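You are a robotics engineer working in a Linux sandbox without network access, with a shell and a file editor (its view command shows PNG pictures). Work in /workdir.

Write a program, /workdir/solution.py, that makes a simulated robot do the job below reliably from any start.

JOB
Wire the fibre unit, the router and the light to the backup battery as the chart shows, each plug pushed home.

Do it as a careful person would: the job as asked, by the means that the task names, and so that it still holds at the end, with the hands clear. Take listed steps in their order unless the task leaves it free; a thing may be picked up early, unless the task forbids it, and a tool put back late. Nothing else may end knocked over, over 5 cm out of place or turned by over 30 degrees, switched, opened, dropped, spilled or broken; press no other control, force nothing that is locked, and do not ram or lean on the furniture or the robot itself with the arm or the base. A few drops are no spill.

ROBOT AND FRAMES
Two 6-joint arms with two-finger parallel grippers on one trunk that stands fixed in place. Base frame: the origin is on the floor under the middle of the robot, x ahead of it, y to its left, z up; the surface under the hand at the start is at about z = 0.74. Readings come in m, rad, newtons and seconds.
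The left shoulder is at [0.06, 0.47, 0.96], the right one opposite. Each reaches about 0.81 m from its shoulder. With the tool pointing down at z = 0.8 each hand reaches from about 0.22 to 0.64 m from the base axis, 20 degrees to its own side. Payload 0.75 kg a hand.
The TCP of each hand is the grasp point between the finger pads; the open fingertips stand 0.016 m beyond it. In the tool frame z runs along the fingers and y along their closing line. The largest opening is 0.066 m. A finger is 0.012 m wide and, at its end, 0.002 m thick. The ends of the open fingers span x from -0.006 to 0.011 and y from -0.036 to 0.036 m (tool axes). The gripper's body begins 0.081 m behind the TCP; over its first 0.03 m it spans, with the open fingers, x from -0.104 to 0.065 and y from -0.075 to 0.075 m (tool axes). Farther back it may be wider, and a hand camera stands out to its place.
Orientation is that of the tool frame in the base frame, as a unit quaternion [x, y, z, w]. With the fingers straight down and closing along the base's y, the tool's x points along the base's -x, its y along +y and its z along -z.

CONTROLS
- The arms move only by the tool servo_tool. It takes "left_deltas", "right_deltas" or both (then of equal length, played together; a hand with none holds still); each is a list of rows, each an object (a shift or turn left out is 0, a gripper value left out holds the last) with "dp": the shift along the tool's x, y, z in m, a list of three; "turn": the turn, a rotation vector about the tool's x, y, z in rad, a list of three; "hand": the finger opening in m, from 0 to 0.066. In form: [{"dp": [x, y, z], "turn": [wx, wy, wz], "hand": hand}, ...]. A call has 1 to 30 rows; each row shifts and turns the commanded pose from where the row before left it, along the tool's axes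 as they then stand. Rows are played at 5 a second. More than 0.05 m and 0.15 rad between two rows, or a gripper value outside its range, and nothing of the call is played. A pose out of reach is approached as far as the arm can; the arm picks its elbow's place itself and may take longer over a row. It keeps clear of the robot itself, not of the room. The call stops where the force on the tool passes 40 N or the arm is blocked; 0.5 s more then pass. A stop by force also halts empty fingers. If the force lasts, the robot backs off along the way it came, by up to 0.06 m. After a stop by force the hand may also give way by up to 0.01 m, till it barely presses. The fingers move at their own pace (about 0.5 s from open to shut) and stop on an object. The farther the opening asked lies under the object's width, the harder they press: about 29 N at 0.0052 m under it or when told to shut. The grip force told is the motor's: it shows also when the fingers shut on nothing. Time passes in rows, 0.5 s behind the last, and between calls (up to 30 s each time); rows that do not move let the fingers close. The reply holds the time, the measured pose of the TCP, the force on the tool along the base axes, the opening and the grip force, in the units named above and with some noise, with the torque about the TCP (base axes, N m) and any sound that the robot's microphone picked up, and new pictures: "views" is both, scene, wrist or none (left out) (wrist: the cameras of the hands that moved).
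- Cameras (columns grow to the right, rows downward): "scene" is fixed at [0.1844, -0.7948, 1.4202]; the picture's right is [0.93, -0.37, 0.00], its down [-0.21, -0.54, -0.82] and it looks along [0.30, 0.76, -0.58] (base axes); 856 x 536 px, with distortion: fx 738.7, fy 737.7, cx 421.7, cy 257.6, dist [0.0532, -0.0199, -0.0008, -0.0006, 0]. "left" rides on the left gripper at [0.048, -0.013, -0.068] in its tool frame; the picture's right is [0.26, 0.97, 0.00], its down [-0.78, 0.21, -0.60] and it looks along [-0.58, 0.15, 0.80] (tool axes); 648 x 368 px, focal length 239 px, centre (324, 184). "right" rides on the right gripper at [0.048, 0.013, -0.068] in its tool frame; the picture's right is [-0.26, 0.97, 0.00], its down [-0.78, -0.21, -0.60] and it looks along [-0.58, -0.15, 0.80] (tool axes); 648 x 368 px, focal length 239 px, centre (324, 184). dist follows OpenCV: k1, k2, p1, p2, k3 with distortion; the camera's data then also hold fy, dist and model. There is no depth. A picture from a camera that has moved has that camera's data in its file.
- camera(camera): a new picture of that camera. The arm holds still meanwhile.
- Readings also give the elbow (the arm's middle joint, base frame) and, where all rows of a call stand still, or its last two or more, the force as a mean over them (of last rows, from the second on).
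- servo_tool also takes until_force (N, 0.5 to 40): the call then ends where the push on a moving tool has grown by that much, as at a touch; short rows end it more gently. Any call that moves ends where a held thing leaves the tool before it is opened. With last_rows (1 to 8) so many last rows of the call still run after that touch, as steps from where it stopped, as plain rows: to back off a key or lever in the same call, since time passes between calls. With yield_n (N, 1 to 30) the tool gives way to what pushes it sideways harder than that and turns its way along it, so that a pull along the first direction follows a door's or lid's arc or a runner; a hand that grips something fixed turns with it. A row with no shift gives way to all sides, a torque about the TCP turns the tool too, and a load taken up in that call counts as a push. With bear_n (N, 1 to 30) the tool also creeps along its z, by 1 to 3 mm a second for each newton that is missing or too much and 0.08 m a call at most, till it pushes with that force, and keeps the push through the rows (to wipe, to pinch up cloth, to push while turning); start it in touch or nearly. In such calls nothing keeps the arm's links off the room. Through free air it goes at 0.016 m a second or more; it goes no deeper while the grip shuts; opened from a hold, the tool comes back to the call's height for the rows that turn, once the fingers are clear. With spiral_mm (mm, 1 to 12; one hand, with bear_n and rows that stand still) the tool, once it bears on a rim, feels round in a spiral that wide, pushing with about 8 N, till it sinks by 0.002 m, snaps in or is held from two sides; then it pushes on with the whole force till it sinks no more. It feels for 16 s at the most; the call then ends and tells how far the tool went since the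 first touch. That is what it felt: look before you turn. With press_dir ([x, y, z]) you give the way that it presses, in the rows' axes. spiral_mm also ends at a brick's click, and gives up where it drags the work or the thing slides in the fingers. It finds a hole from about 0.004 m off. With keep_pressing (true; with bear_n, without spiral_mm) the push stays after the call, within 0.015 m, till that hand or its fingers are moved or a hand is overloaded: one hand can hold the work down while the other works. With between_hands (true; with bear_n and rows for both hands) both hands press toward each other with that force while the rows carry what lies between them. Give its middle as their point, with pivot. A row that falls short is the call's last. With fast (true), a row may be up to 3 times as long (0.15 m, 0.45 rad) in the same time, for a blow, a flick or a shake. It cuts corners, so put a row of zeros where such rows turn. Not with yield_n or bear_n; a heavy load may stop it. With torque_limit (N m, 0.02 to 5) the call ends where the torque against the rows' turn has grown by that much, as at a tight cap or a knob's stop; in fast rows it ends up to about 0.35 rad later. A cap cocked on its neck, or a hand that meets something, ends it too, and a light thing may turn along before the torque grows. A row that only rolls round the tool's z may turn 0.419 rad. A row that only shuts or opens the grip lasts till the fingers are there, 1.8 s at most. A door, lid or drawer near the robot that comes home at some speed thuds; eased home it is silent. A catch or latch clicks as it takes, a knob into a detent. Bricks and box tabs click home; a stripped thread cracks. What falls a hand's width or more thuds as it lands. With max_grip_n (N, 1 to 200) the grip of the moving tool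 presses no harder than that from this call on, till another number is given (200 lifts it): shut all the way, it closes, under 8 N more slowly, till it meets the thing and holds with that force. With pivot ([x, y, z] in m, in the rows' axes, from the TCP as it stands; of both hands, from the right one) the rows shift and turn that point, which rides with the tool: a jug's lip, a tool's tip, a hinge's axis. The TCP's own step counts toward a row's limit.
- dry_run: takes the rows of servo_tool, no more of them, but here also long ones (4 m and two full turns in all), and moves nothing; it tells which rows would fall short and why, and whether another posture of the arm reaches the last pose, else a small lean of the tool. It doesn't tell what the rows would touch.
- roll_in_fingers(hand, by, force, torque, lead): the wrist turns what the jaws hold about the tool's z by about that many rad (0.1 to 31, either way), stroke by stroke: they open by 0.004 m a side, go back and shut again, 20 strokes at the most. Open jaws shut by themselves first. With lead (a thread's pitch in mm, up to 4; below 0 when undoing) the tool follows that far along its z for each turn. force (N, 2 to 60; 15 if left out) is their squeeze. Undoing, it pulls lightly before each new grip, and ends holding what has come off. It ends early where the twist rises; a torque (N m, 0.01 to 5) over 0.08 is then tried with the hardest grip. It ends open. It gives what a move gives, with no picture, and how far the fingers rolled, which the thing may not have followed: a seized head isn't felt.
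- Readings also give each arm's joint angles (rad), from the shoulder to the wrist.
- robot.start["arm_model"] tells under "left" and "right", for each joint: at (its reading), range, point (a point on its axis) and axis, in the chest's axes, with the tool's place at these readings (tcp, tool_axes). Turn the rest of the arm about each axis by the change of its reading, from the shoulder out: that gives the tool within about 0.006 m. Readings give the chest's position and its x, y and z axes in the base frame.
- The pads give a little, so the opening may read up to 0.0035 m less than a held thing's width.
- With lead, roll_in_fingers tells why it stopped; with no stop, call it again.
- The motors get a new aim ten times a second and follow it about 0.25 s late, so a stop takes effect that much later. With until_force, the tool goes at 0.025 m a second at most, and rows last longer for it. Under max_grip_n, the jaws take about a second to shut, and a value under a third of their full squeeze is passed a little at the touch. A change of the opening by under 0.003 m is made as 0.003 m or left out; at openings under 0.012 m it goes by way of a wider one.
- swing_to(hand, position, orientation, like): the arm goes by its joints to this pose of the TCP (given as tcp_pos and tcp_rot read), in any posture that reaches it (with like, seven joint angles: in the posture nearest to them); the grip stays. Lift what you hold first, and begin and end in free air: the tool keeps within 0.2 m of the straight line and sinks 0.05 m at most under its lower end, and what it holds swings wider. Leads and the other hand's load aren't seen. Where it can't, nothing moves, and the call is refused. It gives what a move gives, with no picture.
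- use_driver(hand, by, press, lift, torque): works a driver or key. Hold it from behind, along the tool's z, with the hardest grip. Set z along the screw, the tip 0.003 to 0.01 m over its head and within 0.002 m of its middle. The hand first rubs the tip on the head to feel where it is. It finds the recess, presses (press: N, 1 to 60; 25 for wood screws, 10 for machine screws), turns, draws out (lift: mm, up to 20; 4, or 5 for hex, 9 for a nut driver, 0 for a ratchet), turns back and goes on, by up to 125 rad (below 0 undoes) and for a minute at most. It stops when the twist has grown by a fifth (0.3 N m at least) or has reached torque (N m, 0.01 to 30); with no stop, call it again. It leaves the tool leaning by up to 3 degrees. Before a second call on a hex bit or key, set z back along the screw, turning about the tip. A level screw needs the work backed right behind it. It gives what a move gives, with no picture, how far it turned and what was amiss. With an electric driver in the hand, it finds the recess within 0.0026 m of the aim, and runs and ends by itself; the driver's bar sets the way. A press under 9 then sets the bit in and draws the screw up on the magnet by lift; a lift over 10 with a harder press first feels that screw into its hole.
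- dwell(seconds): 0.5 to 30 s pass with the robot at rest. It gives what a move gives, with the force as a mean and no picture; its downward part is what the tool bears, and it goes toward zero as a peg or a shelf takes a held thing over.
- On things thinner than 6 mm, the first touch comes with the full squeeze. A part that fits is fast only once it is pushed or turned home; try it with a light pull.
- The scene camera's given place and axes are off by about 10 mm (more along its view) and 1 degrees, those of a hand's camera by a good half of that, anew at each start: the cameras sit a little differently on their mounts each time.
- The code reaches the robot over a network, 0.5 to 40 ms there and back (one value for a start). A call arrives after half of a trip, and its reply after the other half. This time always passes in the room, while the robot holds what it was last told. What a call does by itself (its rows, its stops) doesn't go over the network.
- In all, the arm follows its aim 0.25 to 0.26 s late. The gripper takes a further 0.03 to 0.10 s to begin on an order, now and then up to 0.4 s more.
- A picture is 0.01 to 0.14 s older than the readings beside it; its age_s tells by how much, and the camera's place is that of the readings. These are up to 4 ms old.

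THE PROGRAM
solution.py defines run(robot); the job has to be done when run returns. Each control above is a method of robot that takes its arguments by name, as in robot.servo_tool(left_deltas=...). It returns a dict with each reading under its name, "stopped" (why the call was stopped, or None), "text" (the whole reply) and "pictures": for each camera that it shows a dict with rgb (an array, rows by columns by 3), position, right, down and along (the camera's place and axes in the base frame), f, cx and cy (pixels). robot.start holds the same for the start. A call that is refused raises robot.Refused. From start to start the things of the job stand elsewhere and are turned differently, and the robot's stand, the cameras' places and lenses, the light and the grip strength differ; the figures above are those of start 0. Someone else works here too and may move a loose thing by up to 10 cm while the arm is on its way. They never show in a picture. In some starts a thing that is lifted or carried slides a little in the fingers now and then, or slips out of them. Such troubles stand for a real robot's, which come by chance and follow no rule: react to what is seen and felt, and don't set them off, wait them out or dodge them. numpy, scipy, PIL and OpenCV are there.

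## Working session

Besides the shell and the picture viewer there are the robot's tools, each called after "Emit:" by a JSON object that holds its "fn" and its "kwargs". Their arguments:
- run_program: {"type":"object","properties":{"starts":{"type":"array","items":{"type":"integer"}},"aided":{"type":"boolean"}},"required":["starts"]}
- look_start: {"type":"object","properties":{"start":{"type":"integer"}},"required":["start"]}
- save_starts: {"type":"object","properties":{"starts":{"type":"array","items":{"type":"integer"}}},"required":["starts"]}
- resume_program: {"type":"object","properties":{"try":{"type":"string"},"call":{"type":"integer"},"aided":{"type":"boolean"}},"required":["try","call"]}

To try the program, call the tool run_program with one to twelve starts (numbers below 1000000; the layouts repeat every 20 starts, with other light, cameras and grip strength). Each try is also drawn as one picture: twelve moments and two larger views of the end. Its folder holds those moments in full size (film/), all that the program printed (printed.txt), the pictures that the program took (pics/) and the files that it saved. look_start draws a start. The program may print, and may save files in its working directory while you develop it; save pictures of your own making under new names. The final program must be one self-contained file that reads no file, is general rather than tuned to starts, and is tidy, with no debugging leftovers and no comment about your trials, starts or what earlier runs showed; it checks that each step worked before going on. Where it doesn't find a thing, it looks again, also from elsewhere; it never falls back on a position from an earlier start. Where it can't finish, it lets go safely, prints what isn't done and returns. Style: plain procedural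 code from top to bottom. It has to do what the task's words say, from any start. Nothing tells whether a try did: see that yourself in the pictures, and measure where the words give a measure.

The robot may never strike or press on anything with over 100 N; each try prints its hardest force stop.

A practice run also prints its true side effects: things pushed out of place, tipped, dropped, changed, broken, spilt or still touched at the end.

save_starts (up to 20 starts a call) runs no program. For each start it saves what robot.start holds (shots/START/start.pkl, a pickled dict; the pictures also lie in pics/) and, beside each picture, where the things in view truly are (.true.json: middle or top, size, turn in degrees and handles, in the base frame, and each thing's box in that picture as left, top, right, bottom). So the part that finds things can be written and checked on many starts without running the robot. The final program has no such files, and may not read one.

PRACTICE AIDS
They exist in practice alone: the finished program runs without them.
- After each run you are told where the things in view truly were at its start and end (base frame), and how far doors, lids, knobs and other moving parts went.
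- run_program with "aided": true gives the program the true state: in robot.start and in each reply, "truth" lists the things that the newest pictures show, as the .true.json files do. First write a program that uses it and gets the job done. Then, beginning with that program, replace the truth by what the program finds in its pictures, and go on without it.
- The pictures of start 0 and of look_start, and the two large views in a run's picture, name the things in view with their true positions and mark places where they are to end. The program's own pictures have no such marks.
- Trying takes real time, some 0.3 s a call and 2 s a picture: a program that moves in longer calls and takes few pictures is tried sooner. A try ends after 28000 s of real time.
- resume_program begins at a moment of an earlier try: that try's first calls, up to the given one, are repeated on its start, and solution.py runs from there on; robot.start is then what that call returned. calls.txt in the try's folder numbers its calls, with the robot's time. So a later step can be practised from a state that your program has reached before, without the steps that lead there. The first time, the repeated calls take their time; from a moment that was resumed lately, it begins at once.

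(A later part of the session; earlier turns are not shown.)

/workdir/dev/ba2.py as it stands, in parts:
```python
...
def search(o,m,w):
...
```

Emit:
{"fn": "run_program", "kwargs": {"starts": [0,1,2,3,7,8], "aided": true}}

```text
start 0: the program ran to its end; ended at 2947 s after 1606 calls; force stops 1, the hardest at 44 N; side effects: none; picture: runs/011_start0/film.png
truly, at the start (base frame, m): blue lead middle [0.396, 0.12, 0.743]; blue plug middle [0.381, 0.257, 0.746], turned 6.0 degrees; blue plug middle [0.411, -0.016, 0.746], turned -174.0 degrees; black lead middle [0.436, -0.028, 0.743]; black plug middle [0.468, 0.114, 0.746], turned -12.0 degrees; black plug middle [0.405, -0.171, 0.746], turned 168.0 degrees; red lead middle [0.337, 0.008, 0.742]; red plug middle [0.289, 0.26, 0.746], turned 11.0 degrees; red plug middle [0.384, -0.243, 0.746], turned -169.0 degrees; white lead middle [0.44, -0.108, 0.744]; white plug middle [0.439, 0.037, 0.747], turned 6.0 degrees; white plug middle [0.427, -0.253, 0.746], turned 173.0 degrees
truly, at the end (base frame, m): blue lead middle [0.417, 0.146, 0.769]; blue plug middle [0.492, 0.197, 0.776], turned -90.0 degrees; blue plug middle [0.492, 0.099, 0.776], turned -90.0 degrees; black lead middle [0.414, -0.011, 0.775]; red lead middle [0.403, 0.063, 0.753]; red plug middle [0.49, 0.252, 0.775], turned -88.0 degrees; white lead middle [0.48, -0.186, 0.774]; white plug middle [0.49, -0.299, 0.776], turned -94.0 degrees
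a pose is out of reach
stopped in row 12 (left hand): the force on the tool changed by as much as was asked; the commanded pose now lies on the row's line, as far along as the tool got
a pose is out of reach
stopped in row 2 (left hand): the force on the tool changed by as much as was asked; the commanded pose now lies on the row's line, as far along as the tool got
the black plug is not home in router 12 V
the black plug is not home in router 12 V
the black plug is no longer where it was seen
the black plug is no longer where it was seen
the black plug is no longer where it was seen
the black plug is no longer where it was seen
the fingers did not close on the white plug
the white plug is no longer where it was seen
the white plug is no longer where it was seen
the white plug is no longer where it was seen
the white plug is no longer where it was seen
the fingers did not close on the white plug
the fingers did not close on the white plug
the white plug is no longer where it was seen
the fingers did not close on the white plug
the white plug is no longer where it was seen
Not wired: battery 5 V

start 1: the program ran to its end; ended at 225 s after 142 calls; force stops 0; side effects: none; picture: runs/011_start1/film.png
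truly, at the start (base frame, m): blue lead middle [0.471, 0.06, 0.743]; blue plug middle [0.468, 0.197, 0.746], turned 2.0 degrees; blue plug middle [0.466, -0.078, 0.746], turned 176.0 degrees; black lead middle [0.44, -0.104, 0.743]; black plug middle [0.453, 0.041, 0.746], turned -4.0 degrees; black plug middle [0.424, -0.249, 0.746], turned 174.0 degrees; red lead middle [0.389, 0.066, 0.742]; red plug middle [0.429, 0.319, 0.746], turned -9.0 degrees; red plug middle [0.348, -0.186, 0.746], turned 171.0 degrees; white lead middle [0.465, -0.295, 0.743]; white plug middle [0.494, -0.152, 0.746], turned -11.0 degrees; white plug middle [0.437, -0.437, 0.746], turned 169.0 degrees
truly, at the end (base frame, m): blue lead middle [0.46, 0.114, 0.76]; blue plug middle [0.542, 0.197, 0.776], turned -90.0 degrees; blue plug middle [0.461, -0.014, 0.748], turned -154.0 degrees; black lead middle [0.438, -0.103, 0.743]; black plug middle [0.453, 0.042, 0.747], turned -8.0 degrees; black plug middle [0.424, -0.249, 0.746], turned 174.0 degrees; red lead middle [0.398, 0.077, 0.748]; red plug middle [0.54, 0.253, 0.775], turned -90.0 degrees; red plug middle [0.347, -0.169, 0.746], turned 176.0 degrees; white lead middle [0.465, -0.295, 0.743]; white plug middle [0.494, -0.152, 0.746], turned -11.0 degrees; white plug middle [0.437, -0.437, 0.746], turned 169.0 degrees
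 if plug['merit'] > 0.6], views, setbacks)
  File "solution.py", line 1303, in g
    out = f(*a, **k)
  File "solution.py", line 911, in next_step
    loose.update(zip(empty[len(empty) > len(found) > 0 and heading(found[0]) < 0:], found))
                     ~~~~~^^^^^^^^^^^^^^^^^^^^^^^^^^^^^^^^^^^^^^^^^^^^^^^^^^^^^^^^
TypeError: slice indices must be integers or None or have an __index__ method

start 2: the program ran to its end; ended at 787 s after 518 calls; force stops 0; side effects: none; picture: runs/011_start2/film.png
truly, at the start (base frame, m): blue lead middle [0.456, 0.088, 0.743]; blue plug middle [0.469, 0.225, 0.746], turned -6.0 degrees; blue plug middle [0.453, -0.049, 0.75], turned -177.0 degrees; black lead middle [0.445, -0.085, 0.743]; black plug middle [0.473, 0.058, 0.746], turned -11.0 degrees; black plug middle [0.418, -0.228, 0.746], turned 169.0 degrees; red lead middle [0.408, 0.109, 0.743]; red plug middle [0.376, 0.362, 0.746], turned 8.0 degrees; red plug middle [0.44, -0.145, 0.747], turned -172.0 degrees; white lead middle [0.398, -0.313, 0.743]; white plug middle [0.335, -0.181, 0.746], turned 25.0 degrees; white plug middle [0.46, -0.444, 0.746], turned -155.0 degrees; wiring chart middle [0.785, -0.162, 0.873], turned -86.0 degrees
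truly, at the end (base frame, m): blue lead middle [0.418, 0.144, 0.769]; blue plug middle [0.492, 0.197, 0.776], turned -90.0 degrees; blue plug middle [0.492, 0.099, 0.777], turned -89.0 degrees; black lead middle [0.415, -0.028, 0.763]; black plug middle [0.49, 0.031, 0.776], turned -90.0 degrees; black plug middle [0.491, -0.074, 0.776], turned -89.0 degrees; red lead middle [0.406, 0.062, 0.754]; red plug middle [0.491, 0.253, 0.776], turned -90.0 degrees; red plug middle [0.491, -0.13, 0.776], turned -90.0 degrees; white lead middle [0.414, -0.247, 0.768]; white plug middle [0.49, -0.186, 0.777], turned -90.0 degrees; white plug middle [0.49, -0.3, 0.776], turned -89.0 degrees
All eight plugs are home.

start 3: the program ran to its end; ended at 462 s after 305 calls; force stops 0; side effects: none; picture: runs/011_start3/film.png
truly, at the start (base frame, m): blue lead middle [0.312, 0.119, 0.744]; blue plug middle [0.35, 0.251, 0.746], turned -17.0 degrees; blue plug middle [0.265, -0.01, 0.747], turned 156.0 degrees; black lead middle [0.449, 0.135, 0.743]; black plug middle [0.465, 0.28, 0.746], turned -6.0 degrees; black plug middle [0.433, -0.009, 0.746], turned 174.0 degrees; red lead middle [0.287, 0.081, 0.742]; red plug middle [0.268, 0.336, 0.746], turned 4.0 degrees; red plug middle [0.305, -0.174, 0.746], turned -177.0 degrees; white lead middle [0.35, -0.173, 0.743]; white plug middle [0.324, -0.03, 0.746], turned 10.0 degrees; white plug middle [0.375, -0.316, 0.746], turned -170.0 degrees
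truly, at the end (base frame, m): blue lead middle [0.325, 0.116, 0.744]; blue plug middle [0.351, 0.25, 0.746], turned -13.0 degrees; black lead middle [0.391, 0.019, 0.745]; black plug middle [0.482, 0.09, 0.752], turned -88.0 degrees; black plug middle [0.417, -0.099, 0.746], turned -141.0 degrees; red lead middle [0.329, 0.08, 0.748]; red plug middle [0.27, 0.32, 0.746], turned 1.0 degrees; red plug middle [0.49, -0.08, 0.776], turned -89.0 degrees; white lead middle [0.413, -0.204, 0.756]; white plug middle [0.49, -0.136, 0.776], turned -90.0 degrees; white plug middle [0.48, -0.285, 0.746], turned -104.0 degrees
the white plug is not home in light 5 V
the black plug lies too near the devices
the black plug is not home in router 12 V
 if plug['merit'] > 0.6], views, setbacks)
  File "solution.py", line 1303, in g
    out = f(*a, **k)
  File "solution.py", line 911, in next_step
    loose.update(zip(empty[len(empty) > len(found) > 0 and heading(found[0]) < 0:], found))
                     ~~~~~^^^^^^^^^^^^^^^^^^^^^^^^^^^^^^^^^^^^^^^^^^^^^^^^^^^^^^^^
TypeError: slice indices must be integers or None or have an __index__ method

start 7: the program ran to its end; ended at 156 s after 93 calls; force stops 0; side effects: none; picture: runs/011_start7/film.png
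truly, at the start (base frame, m): blue lead middle [0.387, 0.197, 0.743]; blue plug middle [0.362, 0.333, 0.746], turned 10.0 degrees; blue plug middle [0.417, 0.064, 0.746], turned -167.0 degrees; black lead middle [0.401, 0.011, 0.743]; black plug middle [0.405, 0.156, 0.747], turned -8.0 degrees; black plug middle [0.406, -0.135, 0.746], turned -179.0 degrees; red lead middle [0.342, -0.073, 0.743]; red plug middle [0.34, 0.183, 0.746], turned -6.0 degrees; red plug middle [0.364, -0.327, 0.746], turned -177.0 degrees; white lead middle [0.348, -0.073, 0.744]; white plug middle [0.366, 0.071, 0.746], turned -9.0 degrees; white plug middle [0.354, -0.216, 0.75], turned -170.0 degrees; wiring chart middle [0.729, -0.218, 0.873], turned -96.0 degrees
truly, at the end (base frame, m): blue lead middle [0.416, 0.168, 0.755]; blue plug middle [0.492, 0.247, 0.777], turned -91.0 degrees; blue plug middle [0.427, 0.04, 0.746], turned -158.0 degrees; black lead middle [0.402, 0.011, 0.744]; black plug middle [0.405, 0.157, 0.747], turned -4.0 degrees; black plug middle [0.406, -0.135, 0.746], turned -179.0 degrees; red lead middle [0.342, -0.073, 0.743]; red plug middle [0.34, 0.183, 0.746], turned -6.0 degrees; red plug middle [0.364, -0.327, 0.746], turned -177.0 degrees; white lead middle [0.348, -0.073, 0.744]; white plug middle [0.366, 0.071, 0.746], turned -9.0 degrees; white plug middle [0.354, -0.216, 0.75], turned -170.0 degrees
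 if plug['merit'] > 0.6], views, setbacks)
  File "solution.py", line 1303, in g
    out = f(*a, **k)
  File "solution.py", line 911, in next_step
    loose.update(zip(empty[len(empty) > len(found) > 0 and heading(found[0]) < 0:], found))
                     ~~~~~^^^^^^^^^^^^^^^^^^^^^^^^^^^^^^^^^^^^^^^^^^^^^^^^^^^^^^^^
TypeError: slice indices must be integers or None or have an __index__ method

start 8: the program ran to its end; ended at 311 s after 201 calls; force stops 0; side effects: none; picture: runs/011_start8/film.png
truly, at the start (base frame, m): blue lead middle [0.446, 0.12, 0.743]; blue plug middle [0.438, 0.257, 0.746], turned 4.0 degrees; blue plug middle [0.455, -0.017, 0.746], turned -176.0 degrees; black lead middle [0.403, -0.023, 0.743]; black plug middle [0.387, 0.122, 0.746], turned 6.0 degrees; black plug middle [0.419, -0.168, 0.746], turned -174.0 degrees; red lead middle [0.333, -0.024, 0.743]; red plug middle [0.29, 0.229, 0.746], turned 10.0 degrees; red plug middle [0.38, -0.275, 0.747], turned -165.0 degrees; white lead middle [0.384, -0.209, 0.743]; white plug middle [0.427, -0.07, 0.747], turned -21.0 degrees; white plug middle [0.354, -0.351, 0.746], turned 171.0 degrees
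truly, at the end (base frame, m): blue lead middle [0.407, 0.17, 0.76]; blue plug middle [0.492, 0.247, 0.776], turned -91.0 degrees; blue plug middle [0.411, 0.044, 0.748], turned -155.0 degrees; black lead middle [0.402, -0.023, 0.743]; black plug middle [0.392, 0.123, 0.746], turned 2.0 degrees; black plug middle [0.419, -0.168, 0.746], turned -173.0 degrees; red lead middle [0.391, 0.115, 0.749]; red plug middle [0.491, 0.303, 0.776], turned -90.0 degrees; red plug middle [0.403, -0.135, 0.748], turned -170.0 degrees; white lead middle [0.396, -0.184, 0.743]; white plug middle [0.431, -0.064, 0.747], turned -41.0 degrees
the white plug is not home in light 5 V
 if plug['merit'] > 0.6], views, setbacks)
  File "solution.py", line 1303, in g
    out = f(*a, **k)
  File "solution.py", line 911, in next_step
    loose.update(zip(empty[len(empty) > len(found) > 0 and heading(found[0]) < 0:], found))
                     ~~~~~^^^^^^^^^^^^^^^^^^^^^^^^^^^^^^^^^^^^^^^^^^^^^^^^^^^^^^^^
TypeError: slice indices must be integers or None or have an __index__ method
```

```bash
cd /workdir; cat > dev/sum.py <<'E'
import sys,glob,re
for d in sorted(glob.glob(f'/workdir/runs/{sys.argv[1]}*')):
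    o=[]
    for l in open(d+'/out.txt'):
        i=l.split()[0] if l.split() else ''
        if ' STEP ' in l:
            m=re.search(r"\('(\w+)'.*'socket': '([^']+)'",l);o.append(f"| {i} {m[1][0].upper()} {m[2].replace(' ','')}{' SHIFT' if 'spot' in l else ''}" if m else f'| {i} NONE')
        elif ' push ' in l:o.append(('ok' if ' True ' in l else 'MISS')+re.search(r'max (\d+)',l)[1])
        elif 'TROUBLE' in l:o.append(f'[{i} '+l.split('TROUBLE')[1].strip()[:70]+']')
        elif "'pop'" in l or 'thud' in l:o.append(f'<{i} {l.split("heard")[1][2:20].strip()}>')
        elif 'Error' in l or ' real ' in l:o.append(l.strip()[:100])
    print(d.split('/')[-1],*o)
E
python3 dev/sum.py 011
```

```text
011_start0 | 43 L fibredata ok27 | 94 L fibre9V ok35 | 146 R light5V ok35 | 200 R battery12V ok28 | 250 R battery5V [262 carry_to a pose is out of reach] | 282 L router12V ok28 | 333 L routerdata [346 carry_to stopped in row 12 (left hand): the force on the tool changed ] | 366 R battery5V [378 carry_to a pose is out of reach] | 398 L routerdata [411 carry_to stopped in row 2 (left hand): the force on the tool changed b] <417 'pop'}> [428 see_home the black plug is not home in router 12 V] | 454 L router12V MISS36 [498 see_home the black plug is not home in router 12 V] | 515 L router12V [520 pick_up the black plug is no longer where it was seen] | 537 L routerdata SHIFT | 563 R battery5V SHIFT | 595 R battery5V | 621 R battery9V MISS36 | 679 L router12V SHIFT | 705 L router12V SHIFT [712 pick_up the black plug is no longer where it was seen] | 729 L routerdata SHIFT | 755 L router12V [762 pick_up the black plug is no longer where it was seen] | 779 L routerdata SHIFT | 805 L router12V [810 pick_up the black plug is no longer where it was seen] | 827 L routerdata SHIFT | 853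 L routerdata SHIFT | 885 L routerdata | 911 L routerdata ok26 | 962 L router12V SHIFT | 988 R battery5V SHIFT [999 close_on the fingers did not close on the white plug] | 1017 L router12V SHIFT | 1043 R battery5V SHIFT [1051 pick_up the white plug is no longer where it was seen] | 1069 L router12V SHIFT | 1095 R battery5V SHIFT [1101 pick_up the white plug is no longer where it was seen] | 1119 L router12V SHIFT | 1145 R battery5V SHIFT [1153 pick_up the white plug is no longer where it was seen] | 1171 L router12V SHIFT | 1197 L router12V SHIFT | 1229 R router12V | 1255 R router12V ok27 | 1307 R battery5V SHIFT | 1333 R battery5V SHIFT [1337 pick_up the white plug is no longer where it was seen] | 1355 R battery5V SHIFT | 1381 R battery5V SHIFT [1392 close_on the fingers did not close on the white plug] | 1410 R battery5V SHIFT | 1436 R battery5V SHIFT [1447 close_on the fingers did not close on the white plug] | 1465 R battery5V SHIFT | 1491 R battery5V SHIFT [1495 pick_up the white plug is no longer where it was seen] | 1513 R battery5V SHIFT | 1539 R battery5V SHIFT [1550 close_on the fingers did not close on the white plug] | 1568 R battery5V SHIFT | 1594 R battery5V SHIFT [1602 pick_up the white plug is no longer where it was seen] 1606 real 2919 cpu 317
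011_start1 | 43 L fibre9V ok24 | 92 L fibredata ok32 TypeError: slice indices must be integers or None or have an __index__ method 142 real 258 cpu 24
011_start2 | 43 L fibredata ok29 | 93 L fibre9V ok30 | 143 L routerdata ok36 | 196 R light5V ok21 | 245 L router12V SHIFT | 277 R router12V ok31 | 328 R battery12V MISS27 MISS32 ok20 | 404 R battery5V ok27 | 454 R battery9V ok26 518 real 937 cpu 76
011_start3 | 43 R battery9V MISS29 MISS33 ok24 | 117 R light5V MISS28 [159 see_home the white plug is not home in light 5 V] | 176 L battery12V [179 pick_up the black plug lies too near the devices] | 196 R battery5V ok26 | 245 L router12V MISS33 [288 see_home the black plug is not home in router 12 V] TypeError: slice indices must be integers or None or have an __index__ method 305 real 555 cpu 46
011_start7 | 43 L fibredata ok27 TypeError: slice indices must be integers or None or have an __index__ method 93 real 171 cpu 17
011_start8 | 43 L fibre9V ok28 | 93 R light5V MISS30 [133 see_home the white plug is not home in light 5 V] | 150 L fibredata ok24 TypeError: slice indices must be integers or None or have an __index__ method 201 real 387 cpu 32
```

```bash
cd /workdir; wc -l dev/*.py; cat dev/build.sh
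```

```text
    22 dev/armfit.py
    31 dev/armmodel.py
    29 dev/armmodel2.py
    33 dev/ba1.py
    75 dev/ba2.py
    24 dev/ba3.py
    19 dev/cab.py
    26 dev/cal1.py
    15 dev/cal2.py
    23 dev/cal3.py
    21 dev/cal4.py
    16 dev/col.py
    10 dev/cols.py
    14 dev/det.py
     8 dev/ds.py
    24 dev/dv.py
    23 dev/e1.py
    15 dev/e2.py
    36 dev/e3.py
    19 dev/e4.py
    97 dev/e5.py
    49 dev/e6.py
    30 dev/ev.py
    72 dev/ex.py
    59 dev/fing.py
    28 dev/fing2.py
    24 dev/geo.py
     7 dev/held.py
    34 dev/hooks.py
    12 dev/inset.py
    32 dev/kin.py
    45 dev/lib0.py
    12 dev/mont.py
    71 dev/plugba.py
    11 dev/rowchk.py
    14 dev/rowfind.py
    49 dev/rowfit.py
    11 dev/rowview.py
    35 dev/stands.py
    12 dev/sum.py
    10 dev/t_survey.py
    13 dev/tagmont.py
    12 dev/top.py
    15 dev/tplan.py
    38 dev/trace.py
     8 dev/tstep.py
   148 dev/v_arm.py
   186 dev/v_core.py
   329 dev/v_job.py
   177 dev/v_plan.py
    71 dev/v_plug.py
    99 dev/v_row.py
   247 dev/v_see.py
  2540 total
#!/bin/sh
# build.sh main.py [hooks]  -> ../solution.py
cd /workdir/dev; cat v_core.py v_row.py v_plug.py v_arm.py v_see.py v_plan.py v_job.py "$@" > ../solution.py; python3 -m py_compile ../solution.py
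```

```bash
cd /workdir/dev; cat v_core.py v_row.py v_plug.py
```

```text
import itertools

import cv2
import numpy as np
from scipy.sparse import csr_matrix
from scipy.sparse.csgraph import dijkstra
from scipy.spatial.transform import Rotation

Trouble = RuntimeError  # a step that did not go as planned


# ---------------------------------------------------------------- geometry

def unit(v):
    return v / np.linalg.norm(v, axis=-1, keepdims=True)


def frame(position=(0, 0, 0), turn=(0, 0, 0)):
    """A pose as a 4 x 4 matrix; turn is a rotation vector or a matrix."""
    pose = np.eye(4)
    turn = np.asarray(turn, float)
    pose[:3, :3] = (Rotation.from_rotvec(turn) if turn.ndim == 1 else Rotation.from_matrix(turn)).as_matrix()
    pose[:3, 3] = position
    return pose


def inv(pose):
    return np.linalg.inv(pose)


def carry(pose, points):
    """Points taken through one pose, or through each of a stack of poses."""
    return np.asarray(points, float) @ np.swapaxes(pose[..., :3, :3], -1, -2) + (
        pose[:3, 3] if pose.ndim == 2 else pose[:, None, :3, 3])


def twist(step):
    """The pose, or the stack of poses, given by a shift and a rotation vector."""
    step = np.asarray(step, float)
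    pose = np.zeros(step.shape[:-1] + (4, 4))
    pose[..., :3, :3] = Rotation.from_rotvec(step[..., 3:]).as_matrix()
    pose[..., :3, 3] = step[..., :3]
    pose[..., 3, 3] = 1
    return pose


def untwist(pose):
    return np.r_[pose[:3, 3], Rotation.from_matrix(pose[:3, :3]).as_rotvec()]


def box(xs, ys, zs, radius=0.0):
    """A convex part: the corners of a box and the radius by which they are rounded."""
    inner = [(min(s) + radius, max(s) - radius) for s in (xs, ys, zs)]
    return np.unique(np.array(list(itertools.product(*inner)), float), axis=0), radius


def disc(x, radius, y=0.0, z=0.0):
    a = np.arange(12) * np.pi / 6
    return np.c_[np.full(12, x), y + radius * np.cos(a), z + radius * np.sin(a)]


def rim(eye, part):
    """The edges of a convex part that form its outline from eye, with their outward normals."""
    corners, radius = part
    rays = corners - eye
    ahead = unit(unit(rays).mean(0))
    across = np.linalg.svd(ahead[None])[2][1:]
    flat = rays @ across.T / np.maximum(rays @ ahead, 1e-4)[:, None]
    across_out = np.sign(np.cross(across[0], across[1]) @ ahead)
    first = corners[cv2.convexHull(flat.astype(np.float32) * 1000, returnPoints=False).ravel()]
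    second = np.roll(first, -1, 0)
    out = across_out * unit(np.cross(second - first, first - eye))
    return first + out * radius, second + out * radius, out


def covered(eye, part, points, margin=0.0):
    """Which points lie, as seen from eye, within a part's outline widened by margin (rad)."""
    first, second, out = rim(eye, part)
    rays = unit(points - eye)
    inside = (rays @ unit(np.cross(second - eye, first - eye)).T
              * np.sign(np.sum(np.cross(second - eye, first - eye) * out, 1)) < margin).all(-1)
    centre = unit(part[0].mean(0) - eye)
    spread = np.arccos(np.clip(unit(np.r_[first, second] - eye) @ centre, -1, 1)).max()
    return inside & (rays @ centre > np.cos(spread + max(margin, 0) + 0.01))


def outline(eye, part, spacing, contrast=(0, 0, 0), weight=1.0, behind=()):
    """Rows of point, outward normal, expected colour step and weight along a part's visible outline."""
    rows = []
    for a, b, out in zip(*rim(eye, part)):
        length = np.linalg.norm(np.cross(unit(a - eye), unit(b - eye)))
        count = max(1, min(int(length / spacing), 14))
        for t in (np.arange(count) + 0.75) / (count + 0.5):
            rows.append(np.r_[a + t * (b - a), out, contrast, weight * min(1.0, length / spacing)])
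    rows = np.array(rows)
    for other in behind:
        rows = rows[~covered(eye, other, rows[:, :3], 0.006)]
    return rows


# ---------------------------------------------------------------- pictures

def project(view, points):
    """Pixels of points given in the camera's frame; what lies behind it falls off the picture."""
    depth = points[..., 2:]
    pixels = points[..., :2] / np.maximum(depth, 1e-3) * view['f'] + view['centre']
    return np.where(depth > 0.02, pixels, -99.0)


def sample(image, pixels):
    flat = pixels.reshape(-1, 2).astype(np.float32)
    padded = np.r_[flat, np.zeros((-len(flat) % 512 + 512, 2), np.float32)].reshape(-1, 512, 2)
    values = cv2.remap(image, padded, None, cv2.INTER_LINEAR, borderMode=cv2.BORDER_CONSTANT)
    return values.reshape(padded.size // 2, -1)[:len(flat)].reshape(pixels.shape[:-1] + image.shape[2:])


def find_edges(view, pose, rows, reach):
    """For each outline row: where the picture has that edge, its normal there, and whether it was in view."""
    pixels = project(view, carry(pose, rows[:, :3]))
    eye = inv(pose)[:3, 3]
    along = project(view, carry(pose, rows[:, :3] + 1e-4 * np.cross(rows[:, 3:6], unit(rows[:, :3] - eye)))) - pixels
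    along = along / (np.linalg.norm(along, axis=1, keepdims=True) + 1e-9)
    normal = along[:, ::-1] * (1, -1)
    outward = project(view, carry(pose, rows[:, :3] + 1e-4 * rows[:, 3:6])) - pixels
    normal *= np.sign(np.sum(normal * outward, 1))[:, None]
    steps = np.arange(-2 * reach - 2, 2 * reach + 2.1, 0.5)
    lines = pixels[:, None] + normal[:, None] * steps[:, None]
    colours = sum(sample(view['rgb'], lines + along[:, None] * side) for side in (-1, 0, 1)) / 3
    clear = sample(view['clear'], lines) > 0.99
    change = colours[:, :-2] - colours[:, 2:]
    strength = np.linalg.norm(change, axis=2)
    expected = np.einsum('nsc,nc->ns', change, rows[:, 6:9])
    known = np.abs(rows[:, 6:9]).sum(1, keepdims=True) > 0
    strength = np.where(known, np.maximum(expected, 0) / (np.linalg.norm(rows[:, 6:9], axis=1, keepdims=True) + 1e-9), strength)
    peak = (strength[:, 1:-1] >= strength[:, 2:]) & (strength[:, 1:-1] > strength[:, :-2]) & clear[:, :-4] & clear[:, 4:]
    best = 1 + (np.sqrt(strength[:, 1:-1]) * peak * np.exp(-0.5 * (steps[2:-2] / reach) ** 2)).argmax(1)
    index = np.arange(len(rows))
    before, at, after = (strength[index, best + k] for k in (-1, 0, 1))
    offset = steps[best + 1] + np.clip(0.25 * (before - after) / np.minimum(before - 2 * at + after, -1e-6), -0.5, 0.5)
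    seen = sample(view['clear'], pixels) > 0.99
    sure = seen * peak[index, best - 1] * np.clip((at - 1.5) / 5, 0, 1)
    return pixels + normal * offset[:, None], normal, seen, sure


def fit_outline(view, prior, spread, outlines, reaches, start=None, pivot=(0, 0, 0)):
    """Fit a thing's pose in the camera's frame to the picture's edges.

    spread is how far the pose may lie from prior, along and about the thing's axes at pivot.
    Gives the pose, the share of the outline in view that lies on an edge, how much of it is in view,
    and the information that the edges gave.
    """
    pose = prior if start is None else start
    shift = frame(pivot)
    stiffness = np.diag(1 / np.square(spread)) if np.ndim(spread) == 1 else np.linalg.inv(spread)
    for reach in reaches:
        rows = outlines(inv(pose)[:3, 3])
        found, normal, seen, sure = find_edges(view, pose, rows, reach)
        for _ in range(4):
            points = carry(pose, rows[:, :3])
            miss = np.sum((project(view, points) - found) * normal, 1)
            depth = np.maximum(points[:, 2:], 0.02)
            pull = view['f'] / depth * np.c_[normal, -np.sum(normal * points[:, :2], 1, keepdims=True) / depth]
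            pull = pull @ pose[:3, :3]
            slope = np.c_[pull, np.cross(rows[:, :3] - pivot, pull)]
            weight = rows[:, 9] * sure / (1 + (miss / (0.35 * reach)) ** 2) / (0.5 * reach) ** 2
            information = slope.T @ (weight[:, None] * slope)
            away = untwist(inv(prior @ shift) @ pose @ shift)
            step = -np.linalg.solve(information + stiffness, slope.T @ (weight * miss) + stiffness @ away)
            pose = pose @ shift @ twist(step) @ inv(shift)
    amount = np.sum(rows[:, 9] * seen)
    share = np.sum(rows[:, 9] * (sure > 0.2) * (np.abs(miss) < 1.0)) / (amount + 1e-9)
    return dict(pose=pose, share=share, amount=amount, information=information)


def search_pose(score, prior, spread, pivot=(0, 0, 0), rounds=10, count=200, seed=0):
    """The pose near prior that scores best, by sampling ever closer round the best samples."""
    random = np.random.default_rng(seed)
    shift = frame(pivot)
    root = np.diag(spread) if np.ndim(spread) == 1 else np.linalg.cholesky(spread)
    mean, cover = np.zeros(6), np.eye(6)
    for _ in range(rounds):
        steps = random.multivariate_normal(mean, cover, count)
        scores = score(prior @ shift @ twist(steps @ root.T) @ inv(shift)) - 0.003 * np.sum(steps ** 2, 1)
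        best = steps[np.argsort(-scores)[:count // 8]]
        mean, cover = best.mean(0), 0.7 * np.cov(best.T) + 0.3 * cover
    return prior @ shift @ twist(root @ mean) @ inv(shift)

# ---------------------------------------------------------------- shapes of the things
# The row's frame lies on the table under the devices' fronts: x into them, y to the left, z up.
DEVICES = {  # right side, left side, depth, height, colour of the front
    'fibre': (0.2052, 0.3190, 0.080, 0.070, (200, 190, 180)),
    'router': (0.0356, 0.1678, 0.095, 0.068, (55, 50, 48)),
    'battery': (-0.1815, -0.0033, 0.100, 0.0785, (60, 85, 60)),
    'light': (-0.2983, -0.2242, 0.072, 0.065, (170, 120, 25))}
SOCKET_HEIGHT = 0.0361
SOCKETS = {  # place along the row, the lead that the chart gives it, device, colour of its plate
    'fibre 9 V': (0.2907, 'red', 'fibre', (150, 140, 130)),
    'fibre data': (0.2345, 'blue', 'fibre', (180, 145, 60)),
    'router data': (0.1363, 'blue', 'router', (180, 145, 60)),
    'router 12 V': (0.0685, 'black', 'router', (150, 135, 120)),
    'battery 12 V': (-0.0360, 'black', 'battery', (150, 135, 120)),
    'battery 9 V': (-0.0921, 'red', 'battery', (150, 135, 120)),
    'battery 5 V': (-0.1481, 'white', 'battery', (150, 135, 120)),
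    'light 5 V': (-0.2616, 'white', 'light', (150, 135, 120))}
PLATE = (0.0130, 0.0100)
HOLES = {'red': (0.0031, 0.0031), 'black': (0.0031, 0.0031), 'white': (0.00665, 0.0028), 'blue': (0.0065, 0.00445)}
ROUND = ('red', 'black')
WOOD = (190, 145, 95)
TALL_PARTS = [box((0.012, 0.06), (-0.286, -0.237), (0, 0.125)), box((0.072, 0.1), (0.036, 0.168), (0, 0.145))]  # lamp, aerials
DEVICE_PARTS = [box((0, depth), (right, left), (0.0016, height), 0.0034) for right, left, depth, height, _ in DEVICES.values()]


def finger_parts(width):
    """Wedge and knuckle of both fingers in the tool's frame."""
    wedge = np.array([(-1.2, 0, 16.1), (-1.2, 1.6, 16.1), (8.5, 0.1, 16.4), (8.5, 1.6, 16.4),
                      (-22.5, 5.8, -42), (-22.5, 27.2, -42), (20.3, 4.9, -42), (20.3, 27.2, -42)]) / 1000
    knuckle = np.array([(18.1 + 12.5 * np.cos(a), y, -52.8 + 12.5 * np.sin(a)) for a in np.arange(12) * np.pi / 6 for y in (7, 25)]
                       + [(-20, 6, -36), (-34, 9, -75), (-34, 30, -75)]) / 1000
    return [((corners + (0, width / 2, 0)) * (1, side, 1), 0.0) for corners in (wedge, knuckle) for side in (-1, 1)]


def finger_outline(eye, width):
    rows = np.vstack([outline(eye, part, 0.015, (-1, -1, -1)) for part in finger_parts(width)[:2]])
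    return rows[rows[:, 2] > -0.02]


def row_outline(eye):
    rows = []
    for y, lead, device, plate_colour in SOCKETS.values():
        if eye[0] > -0.2 * abs(eye[1] - y):
            continue
        plate, hole = (box((0, 0), (y - w, y + w), (SOCKET_HEIGHT - h, SOCKET_HEIGHT + h)) for w, h in (PLATE, HOLES[lead]))
        if lead in ROUND:
            hole = disc(0, HOLES[lead][0] * 1.02, y, SOCKET_HEIGHT), 0.0
        rows.append(outline(eye, plate, 0.018, np.subtract(plate_colour, DEVICES[device][4])))
        rows.append(outline(eye, hole, 0.012, (-1, -1, -1)))
    for part in DEVICE_PARTS:
        nearer = [other for other in DEVICE_PARTS if abs(other[0][:, 1].mean() - eye[1]) < abs(part[0][:, 1].mean() - eye[1])]
        rows.append(outline(eye, part, 0.03, weight=0.15, behind=nearer))
    return np.vstack(rows)


def row_surface():
    """Points on the devices and on the table before them, and their rough colours."""
    points, colours = [], []
    for right, left, depth, height, colour in DEVICES.values():
        for y in np.arange(right + 0.003, left, 0.005):
            for z in np.arange(0.003, height, 0.005):
                plates = [s[3] for s in SOCKETS.values() if abs(y - s[0]) < PLATE[0] and abs(z - SOCKET_HEIGHT) < PLATE[1]]
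                points.append((0, y, z))
                colours.append(plates[0] if plates else colour)
            for x in np.arange(0.004, 0.6 * depth, 0.008):
                points.append((x, y, height))
                colours.append(np.multiply(colour, 1.25))
    for y in np.arange(-0.34, 0.36, 0.005):
        beside = not any(d[0] - 0.004 < y < d[1] + 0.004 for d in DEVICES.values())
        for x in (-0.005, -0.012, -0.02) + beside * (0.003, 0.01, 0.02):
            points.append((x, y, 0))
            colours.append(WOOD)
    return np.array(points), tones(np.array(colours))


def tones(rgb):
    """Brightness and two hues on a scale on which exposure and colour cast are mere offsets."""
    logs = np.log(np.asarray(rgb, np.float32) + 20)
    return np.stack([logs.mean(-1), 2 * (logs[..., 0] - logs[..., 1]), 1.5 * (logs[..., 1] - logs[..., 2])], -1)


ROW_POINTS, ROW_TONES = row_surface()


def row_likeness(view, prior):
    """A function that tells for poses of the row how well its colours agree with the picture."""
    image = cv2.GaussianBlur(tones(view['rgb']), (0, 0), 1.5)
    pixels = project(view, carry(prior, ROW_POINTS))
    near = np.flatnonzero((np.abs(pixels - view['centre']) < view['centre'] + 60).all(1))
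    near = np.random.default_rng(0).permutation(near)[:700]

    def score(poses):
        pixels = project(view, carry(poses, ROW_POINTS[near]))
        weight = sample(view['clear'], pixels)[..., None]
        total = weight.sum(1, keepdims=True) + 1e-6
        seen, model = ((t - (t * weight).sum(1, keepdims=True) / total) * weight for t in (sample(image, pixels), ROW_TONES[near]))
        return (seen * model).sum((1, 2)) / np.sqrt((seen ** 2).sum((1, 2)) * (model ** 2).sum((1, 2)) + 400)
    return score


# A plug's frame lies in the middle of its body's front: x the way it goes in, z up.
BODY_LENGTH, BODY_HEIGHT, BOOT_LENGTH, CABLE_RADIUS = 0.028, 0.013, 0.0115, 0.00225
PLUGS = {  # width of the body; length, width and height of the tip; colour step at its outline against wood
    'red': (0.013, 0.010, 0.0052, 0.0052, (0.6, -1, -0.1)),
    'black': (0.013, 0.010, 0.0052, 0.0052, (-1, -1, -0.5)),
    'white': (0.017, 0.009, 0.0123, 0.0046, (-0.5, 0, 1)),
    'blue': (0.016, 0.012, 0.012, 0.0077, (-1, -0.2, 0.9))}
CABLES = {'red': 0.46, 'black': 0.24, 'white': 0.24, 'blue': 0.225}  # length between the plugs
PLUG_MIDDLE = (-0.014, 0, 0)


def plug_parts(lead):
    """Body, tip, boot and the first bit of cable."""
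    width, length, across, up, _ = PLUGS[lead]
    back = -BODY_LENGTH - BOOT_LENGTH
    tip = box((-0.003, length), (-across / 2, across / 2), (-up / 2, up / 2), 0.0005)
    if lead in ROUND:
        tip = np.r_[disc(0, across / 2), disc(length, across / 2)], 0.0
    return [box((-BODY_LENGTH, 0), (-width / 2, width / 2), (-BODY_HEIGHT / 2, BODY_HEIGHT / 2), 0.0017), tip,
            (np.r_[disc(-BODY_LENGTH, 0.0043), disc(back, 0.0026)], 0.0),
            (np.r_[disc(back, CABLE_RADIUS), disc(back - 0.012, CABLE_RADIUS)], 0.0)]


PLUG_PARTS = {lead: plug_parts(lead) for lead in PLUGS}


def socket_pose(name, gap=0.0, roll=0.0):
    return frame((-gap, SOCKETS[name][0], SOCKET_HEIGHT), (roll, 0, 0))


def plugged_parts(filled):
    """The plugs in the filled sockets, in the row's frame."""
    return [(carry(socket_pose(name, 0, step['seat_roll']), corners), radius)
            for name, step in filled.items() for corners, radius in PLUG_PARTS[step['lead']]]


def plug_outline(eye, lead):
    body, tip, boot, cable = PLUG_PARTS[lead]
    step = PLUGS[lead][4]
    rows = outline(eye, body, 0.012, step, 1.0, [tip, boot] if eye[0] > 0 else [boot])
    mirroring = (np.abs(rows[:, 4]) > 0.93) & (rows[:, 2] < -0.004)  # a side seen at a slant takes the table's colour
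    rows = np.vstack([rows[~mirroring], outline(eye, tip, 0.012, (0, 0, 0), 0.5, [body]),
                      outline(eye, boot, 0.012, step, 0.7, [body, cable])])
    rows[:, :3] -= 0.0002 * rows[:, 3:6]  # rounded edges show a little inside the true outline
    return rows


SHADES = {  # brightness and two hues (see tones) against the wood round about, and how much they vary
    'wood': ((-0.1, 0.02, 0.01), (0.17, 0.11, 0.08)),
    'red': ((-0.4, 1.1, -0.26), (0.35, 0.38, 0.2)),
    'black': ((-0.8, -0.2, -0.3), (0.25, 0.16, 0.17)),
    'white': ((0.2, -0.3, -0.31), (0.2, 0.12, 0.09)),
    'blue': ((-0.3, -1.0, -0.95), (0.35, 0.3, 0.25))}


def lead_colours(rgb):
    """How much each pixel has each lead's colour, from 0 to 1."""
    image = tones(rgb)
    small = image[::4, ::4]
    wooden = (np.abs(small[..., 1:] - (0.4, 0.37)) < (0.3, 0.2)).all(2) & (small[..., 0] > 4.4)
    wood = np.median(small[wooden], 0) if wooden.any() else tones(WOOD)
    weight = np.float32(wooden & (np.abs(small - wood) < (0.6, 0.2, 0.14)).all(2))[..., None]
    near = cv2.GaussianBlur(np.dstack([(small - wood) * weight, weight]), (0, 0), 6)
    image = image - wood - cv2.resize(near[..., :3] / (near[..., 3:] + 0.01), image.shape[1::-1])
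    misfit = np.array([np.square((image - np.float32(mean)) / np.float32(spread)).sum(2) for mean, spread in SHADES.values()])
    odds = np.exp(-0.35 * (misfit - misfit.min(0)))
    colours = dict(zip(SHADES, odds / odds.sum(0)))
    apart = 1 - cv2.dilate(colours['blue'], np.ones((5, 5))) * (np.abs(image[..., 0] + 0.25) < 0.33)  # blue blurred into wood is grey
    return dict(red=colours['red'], black=colours['black'] * apart, white=colours['white'] * apart, blue=colours['blue'])
```

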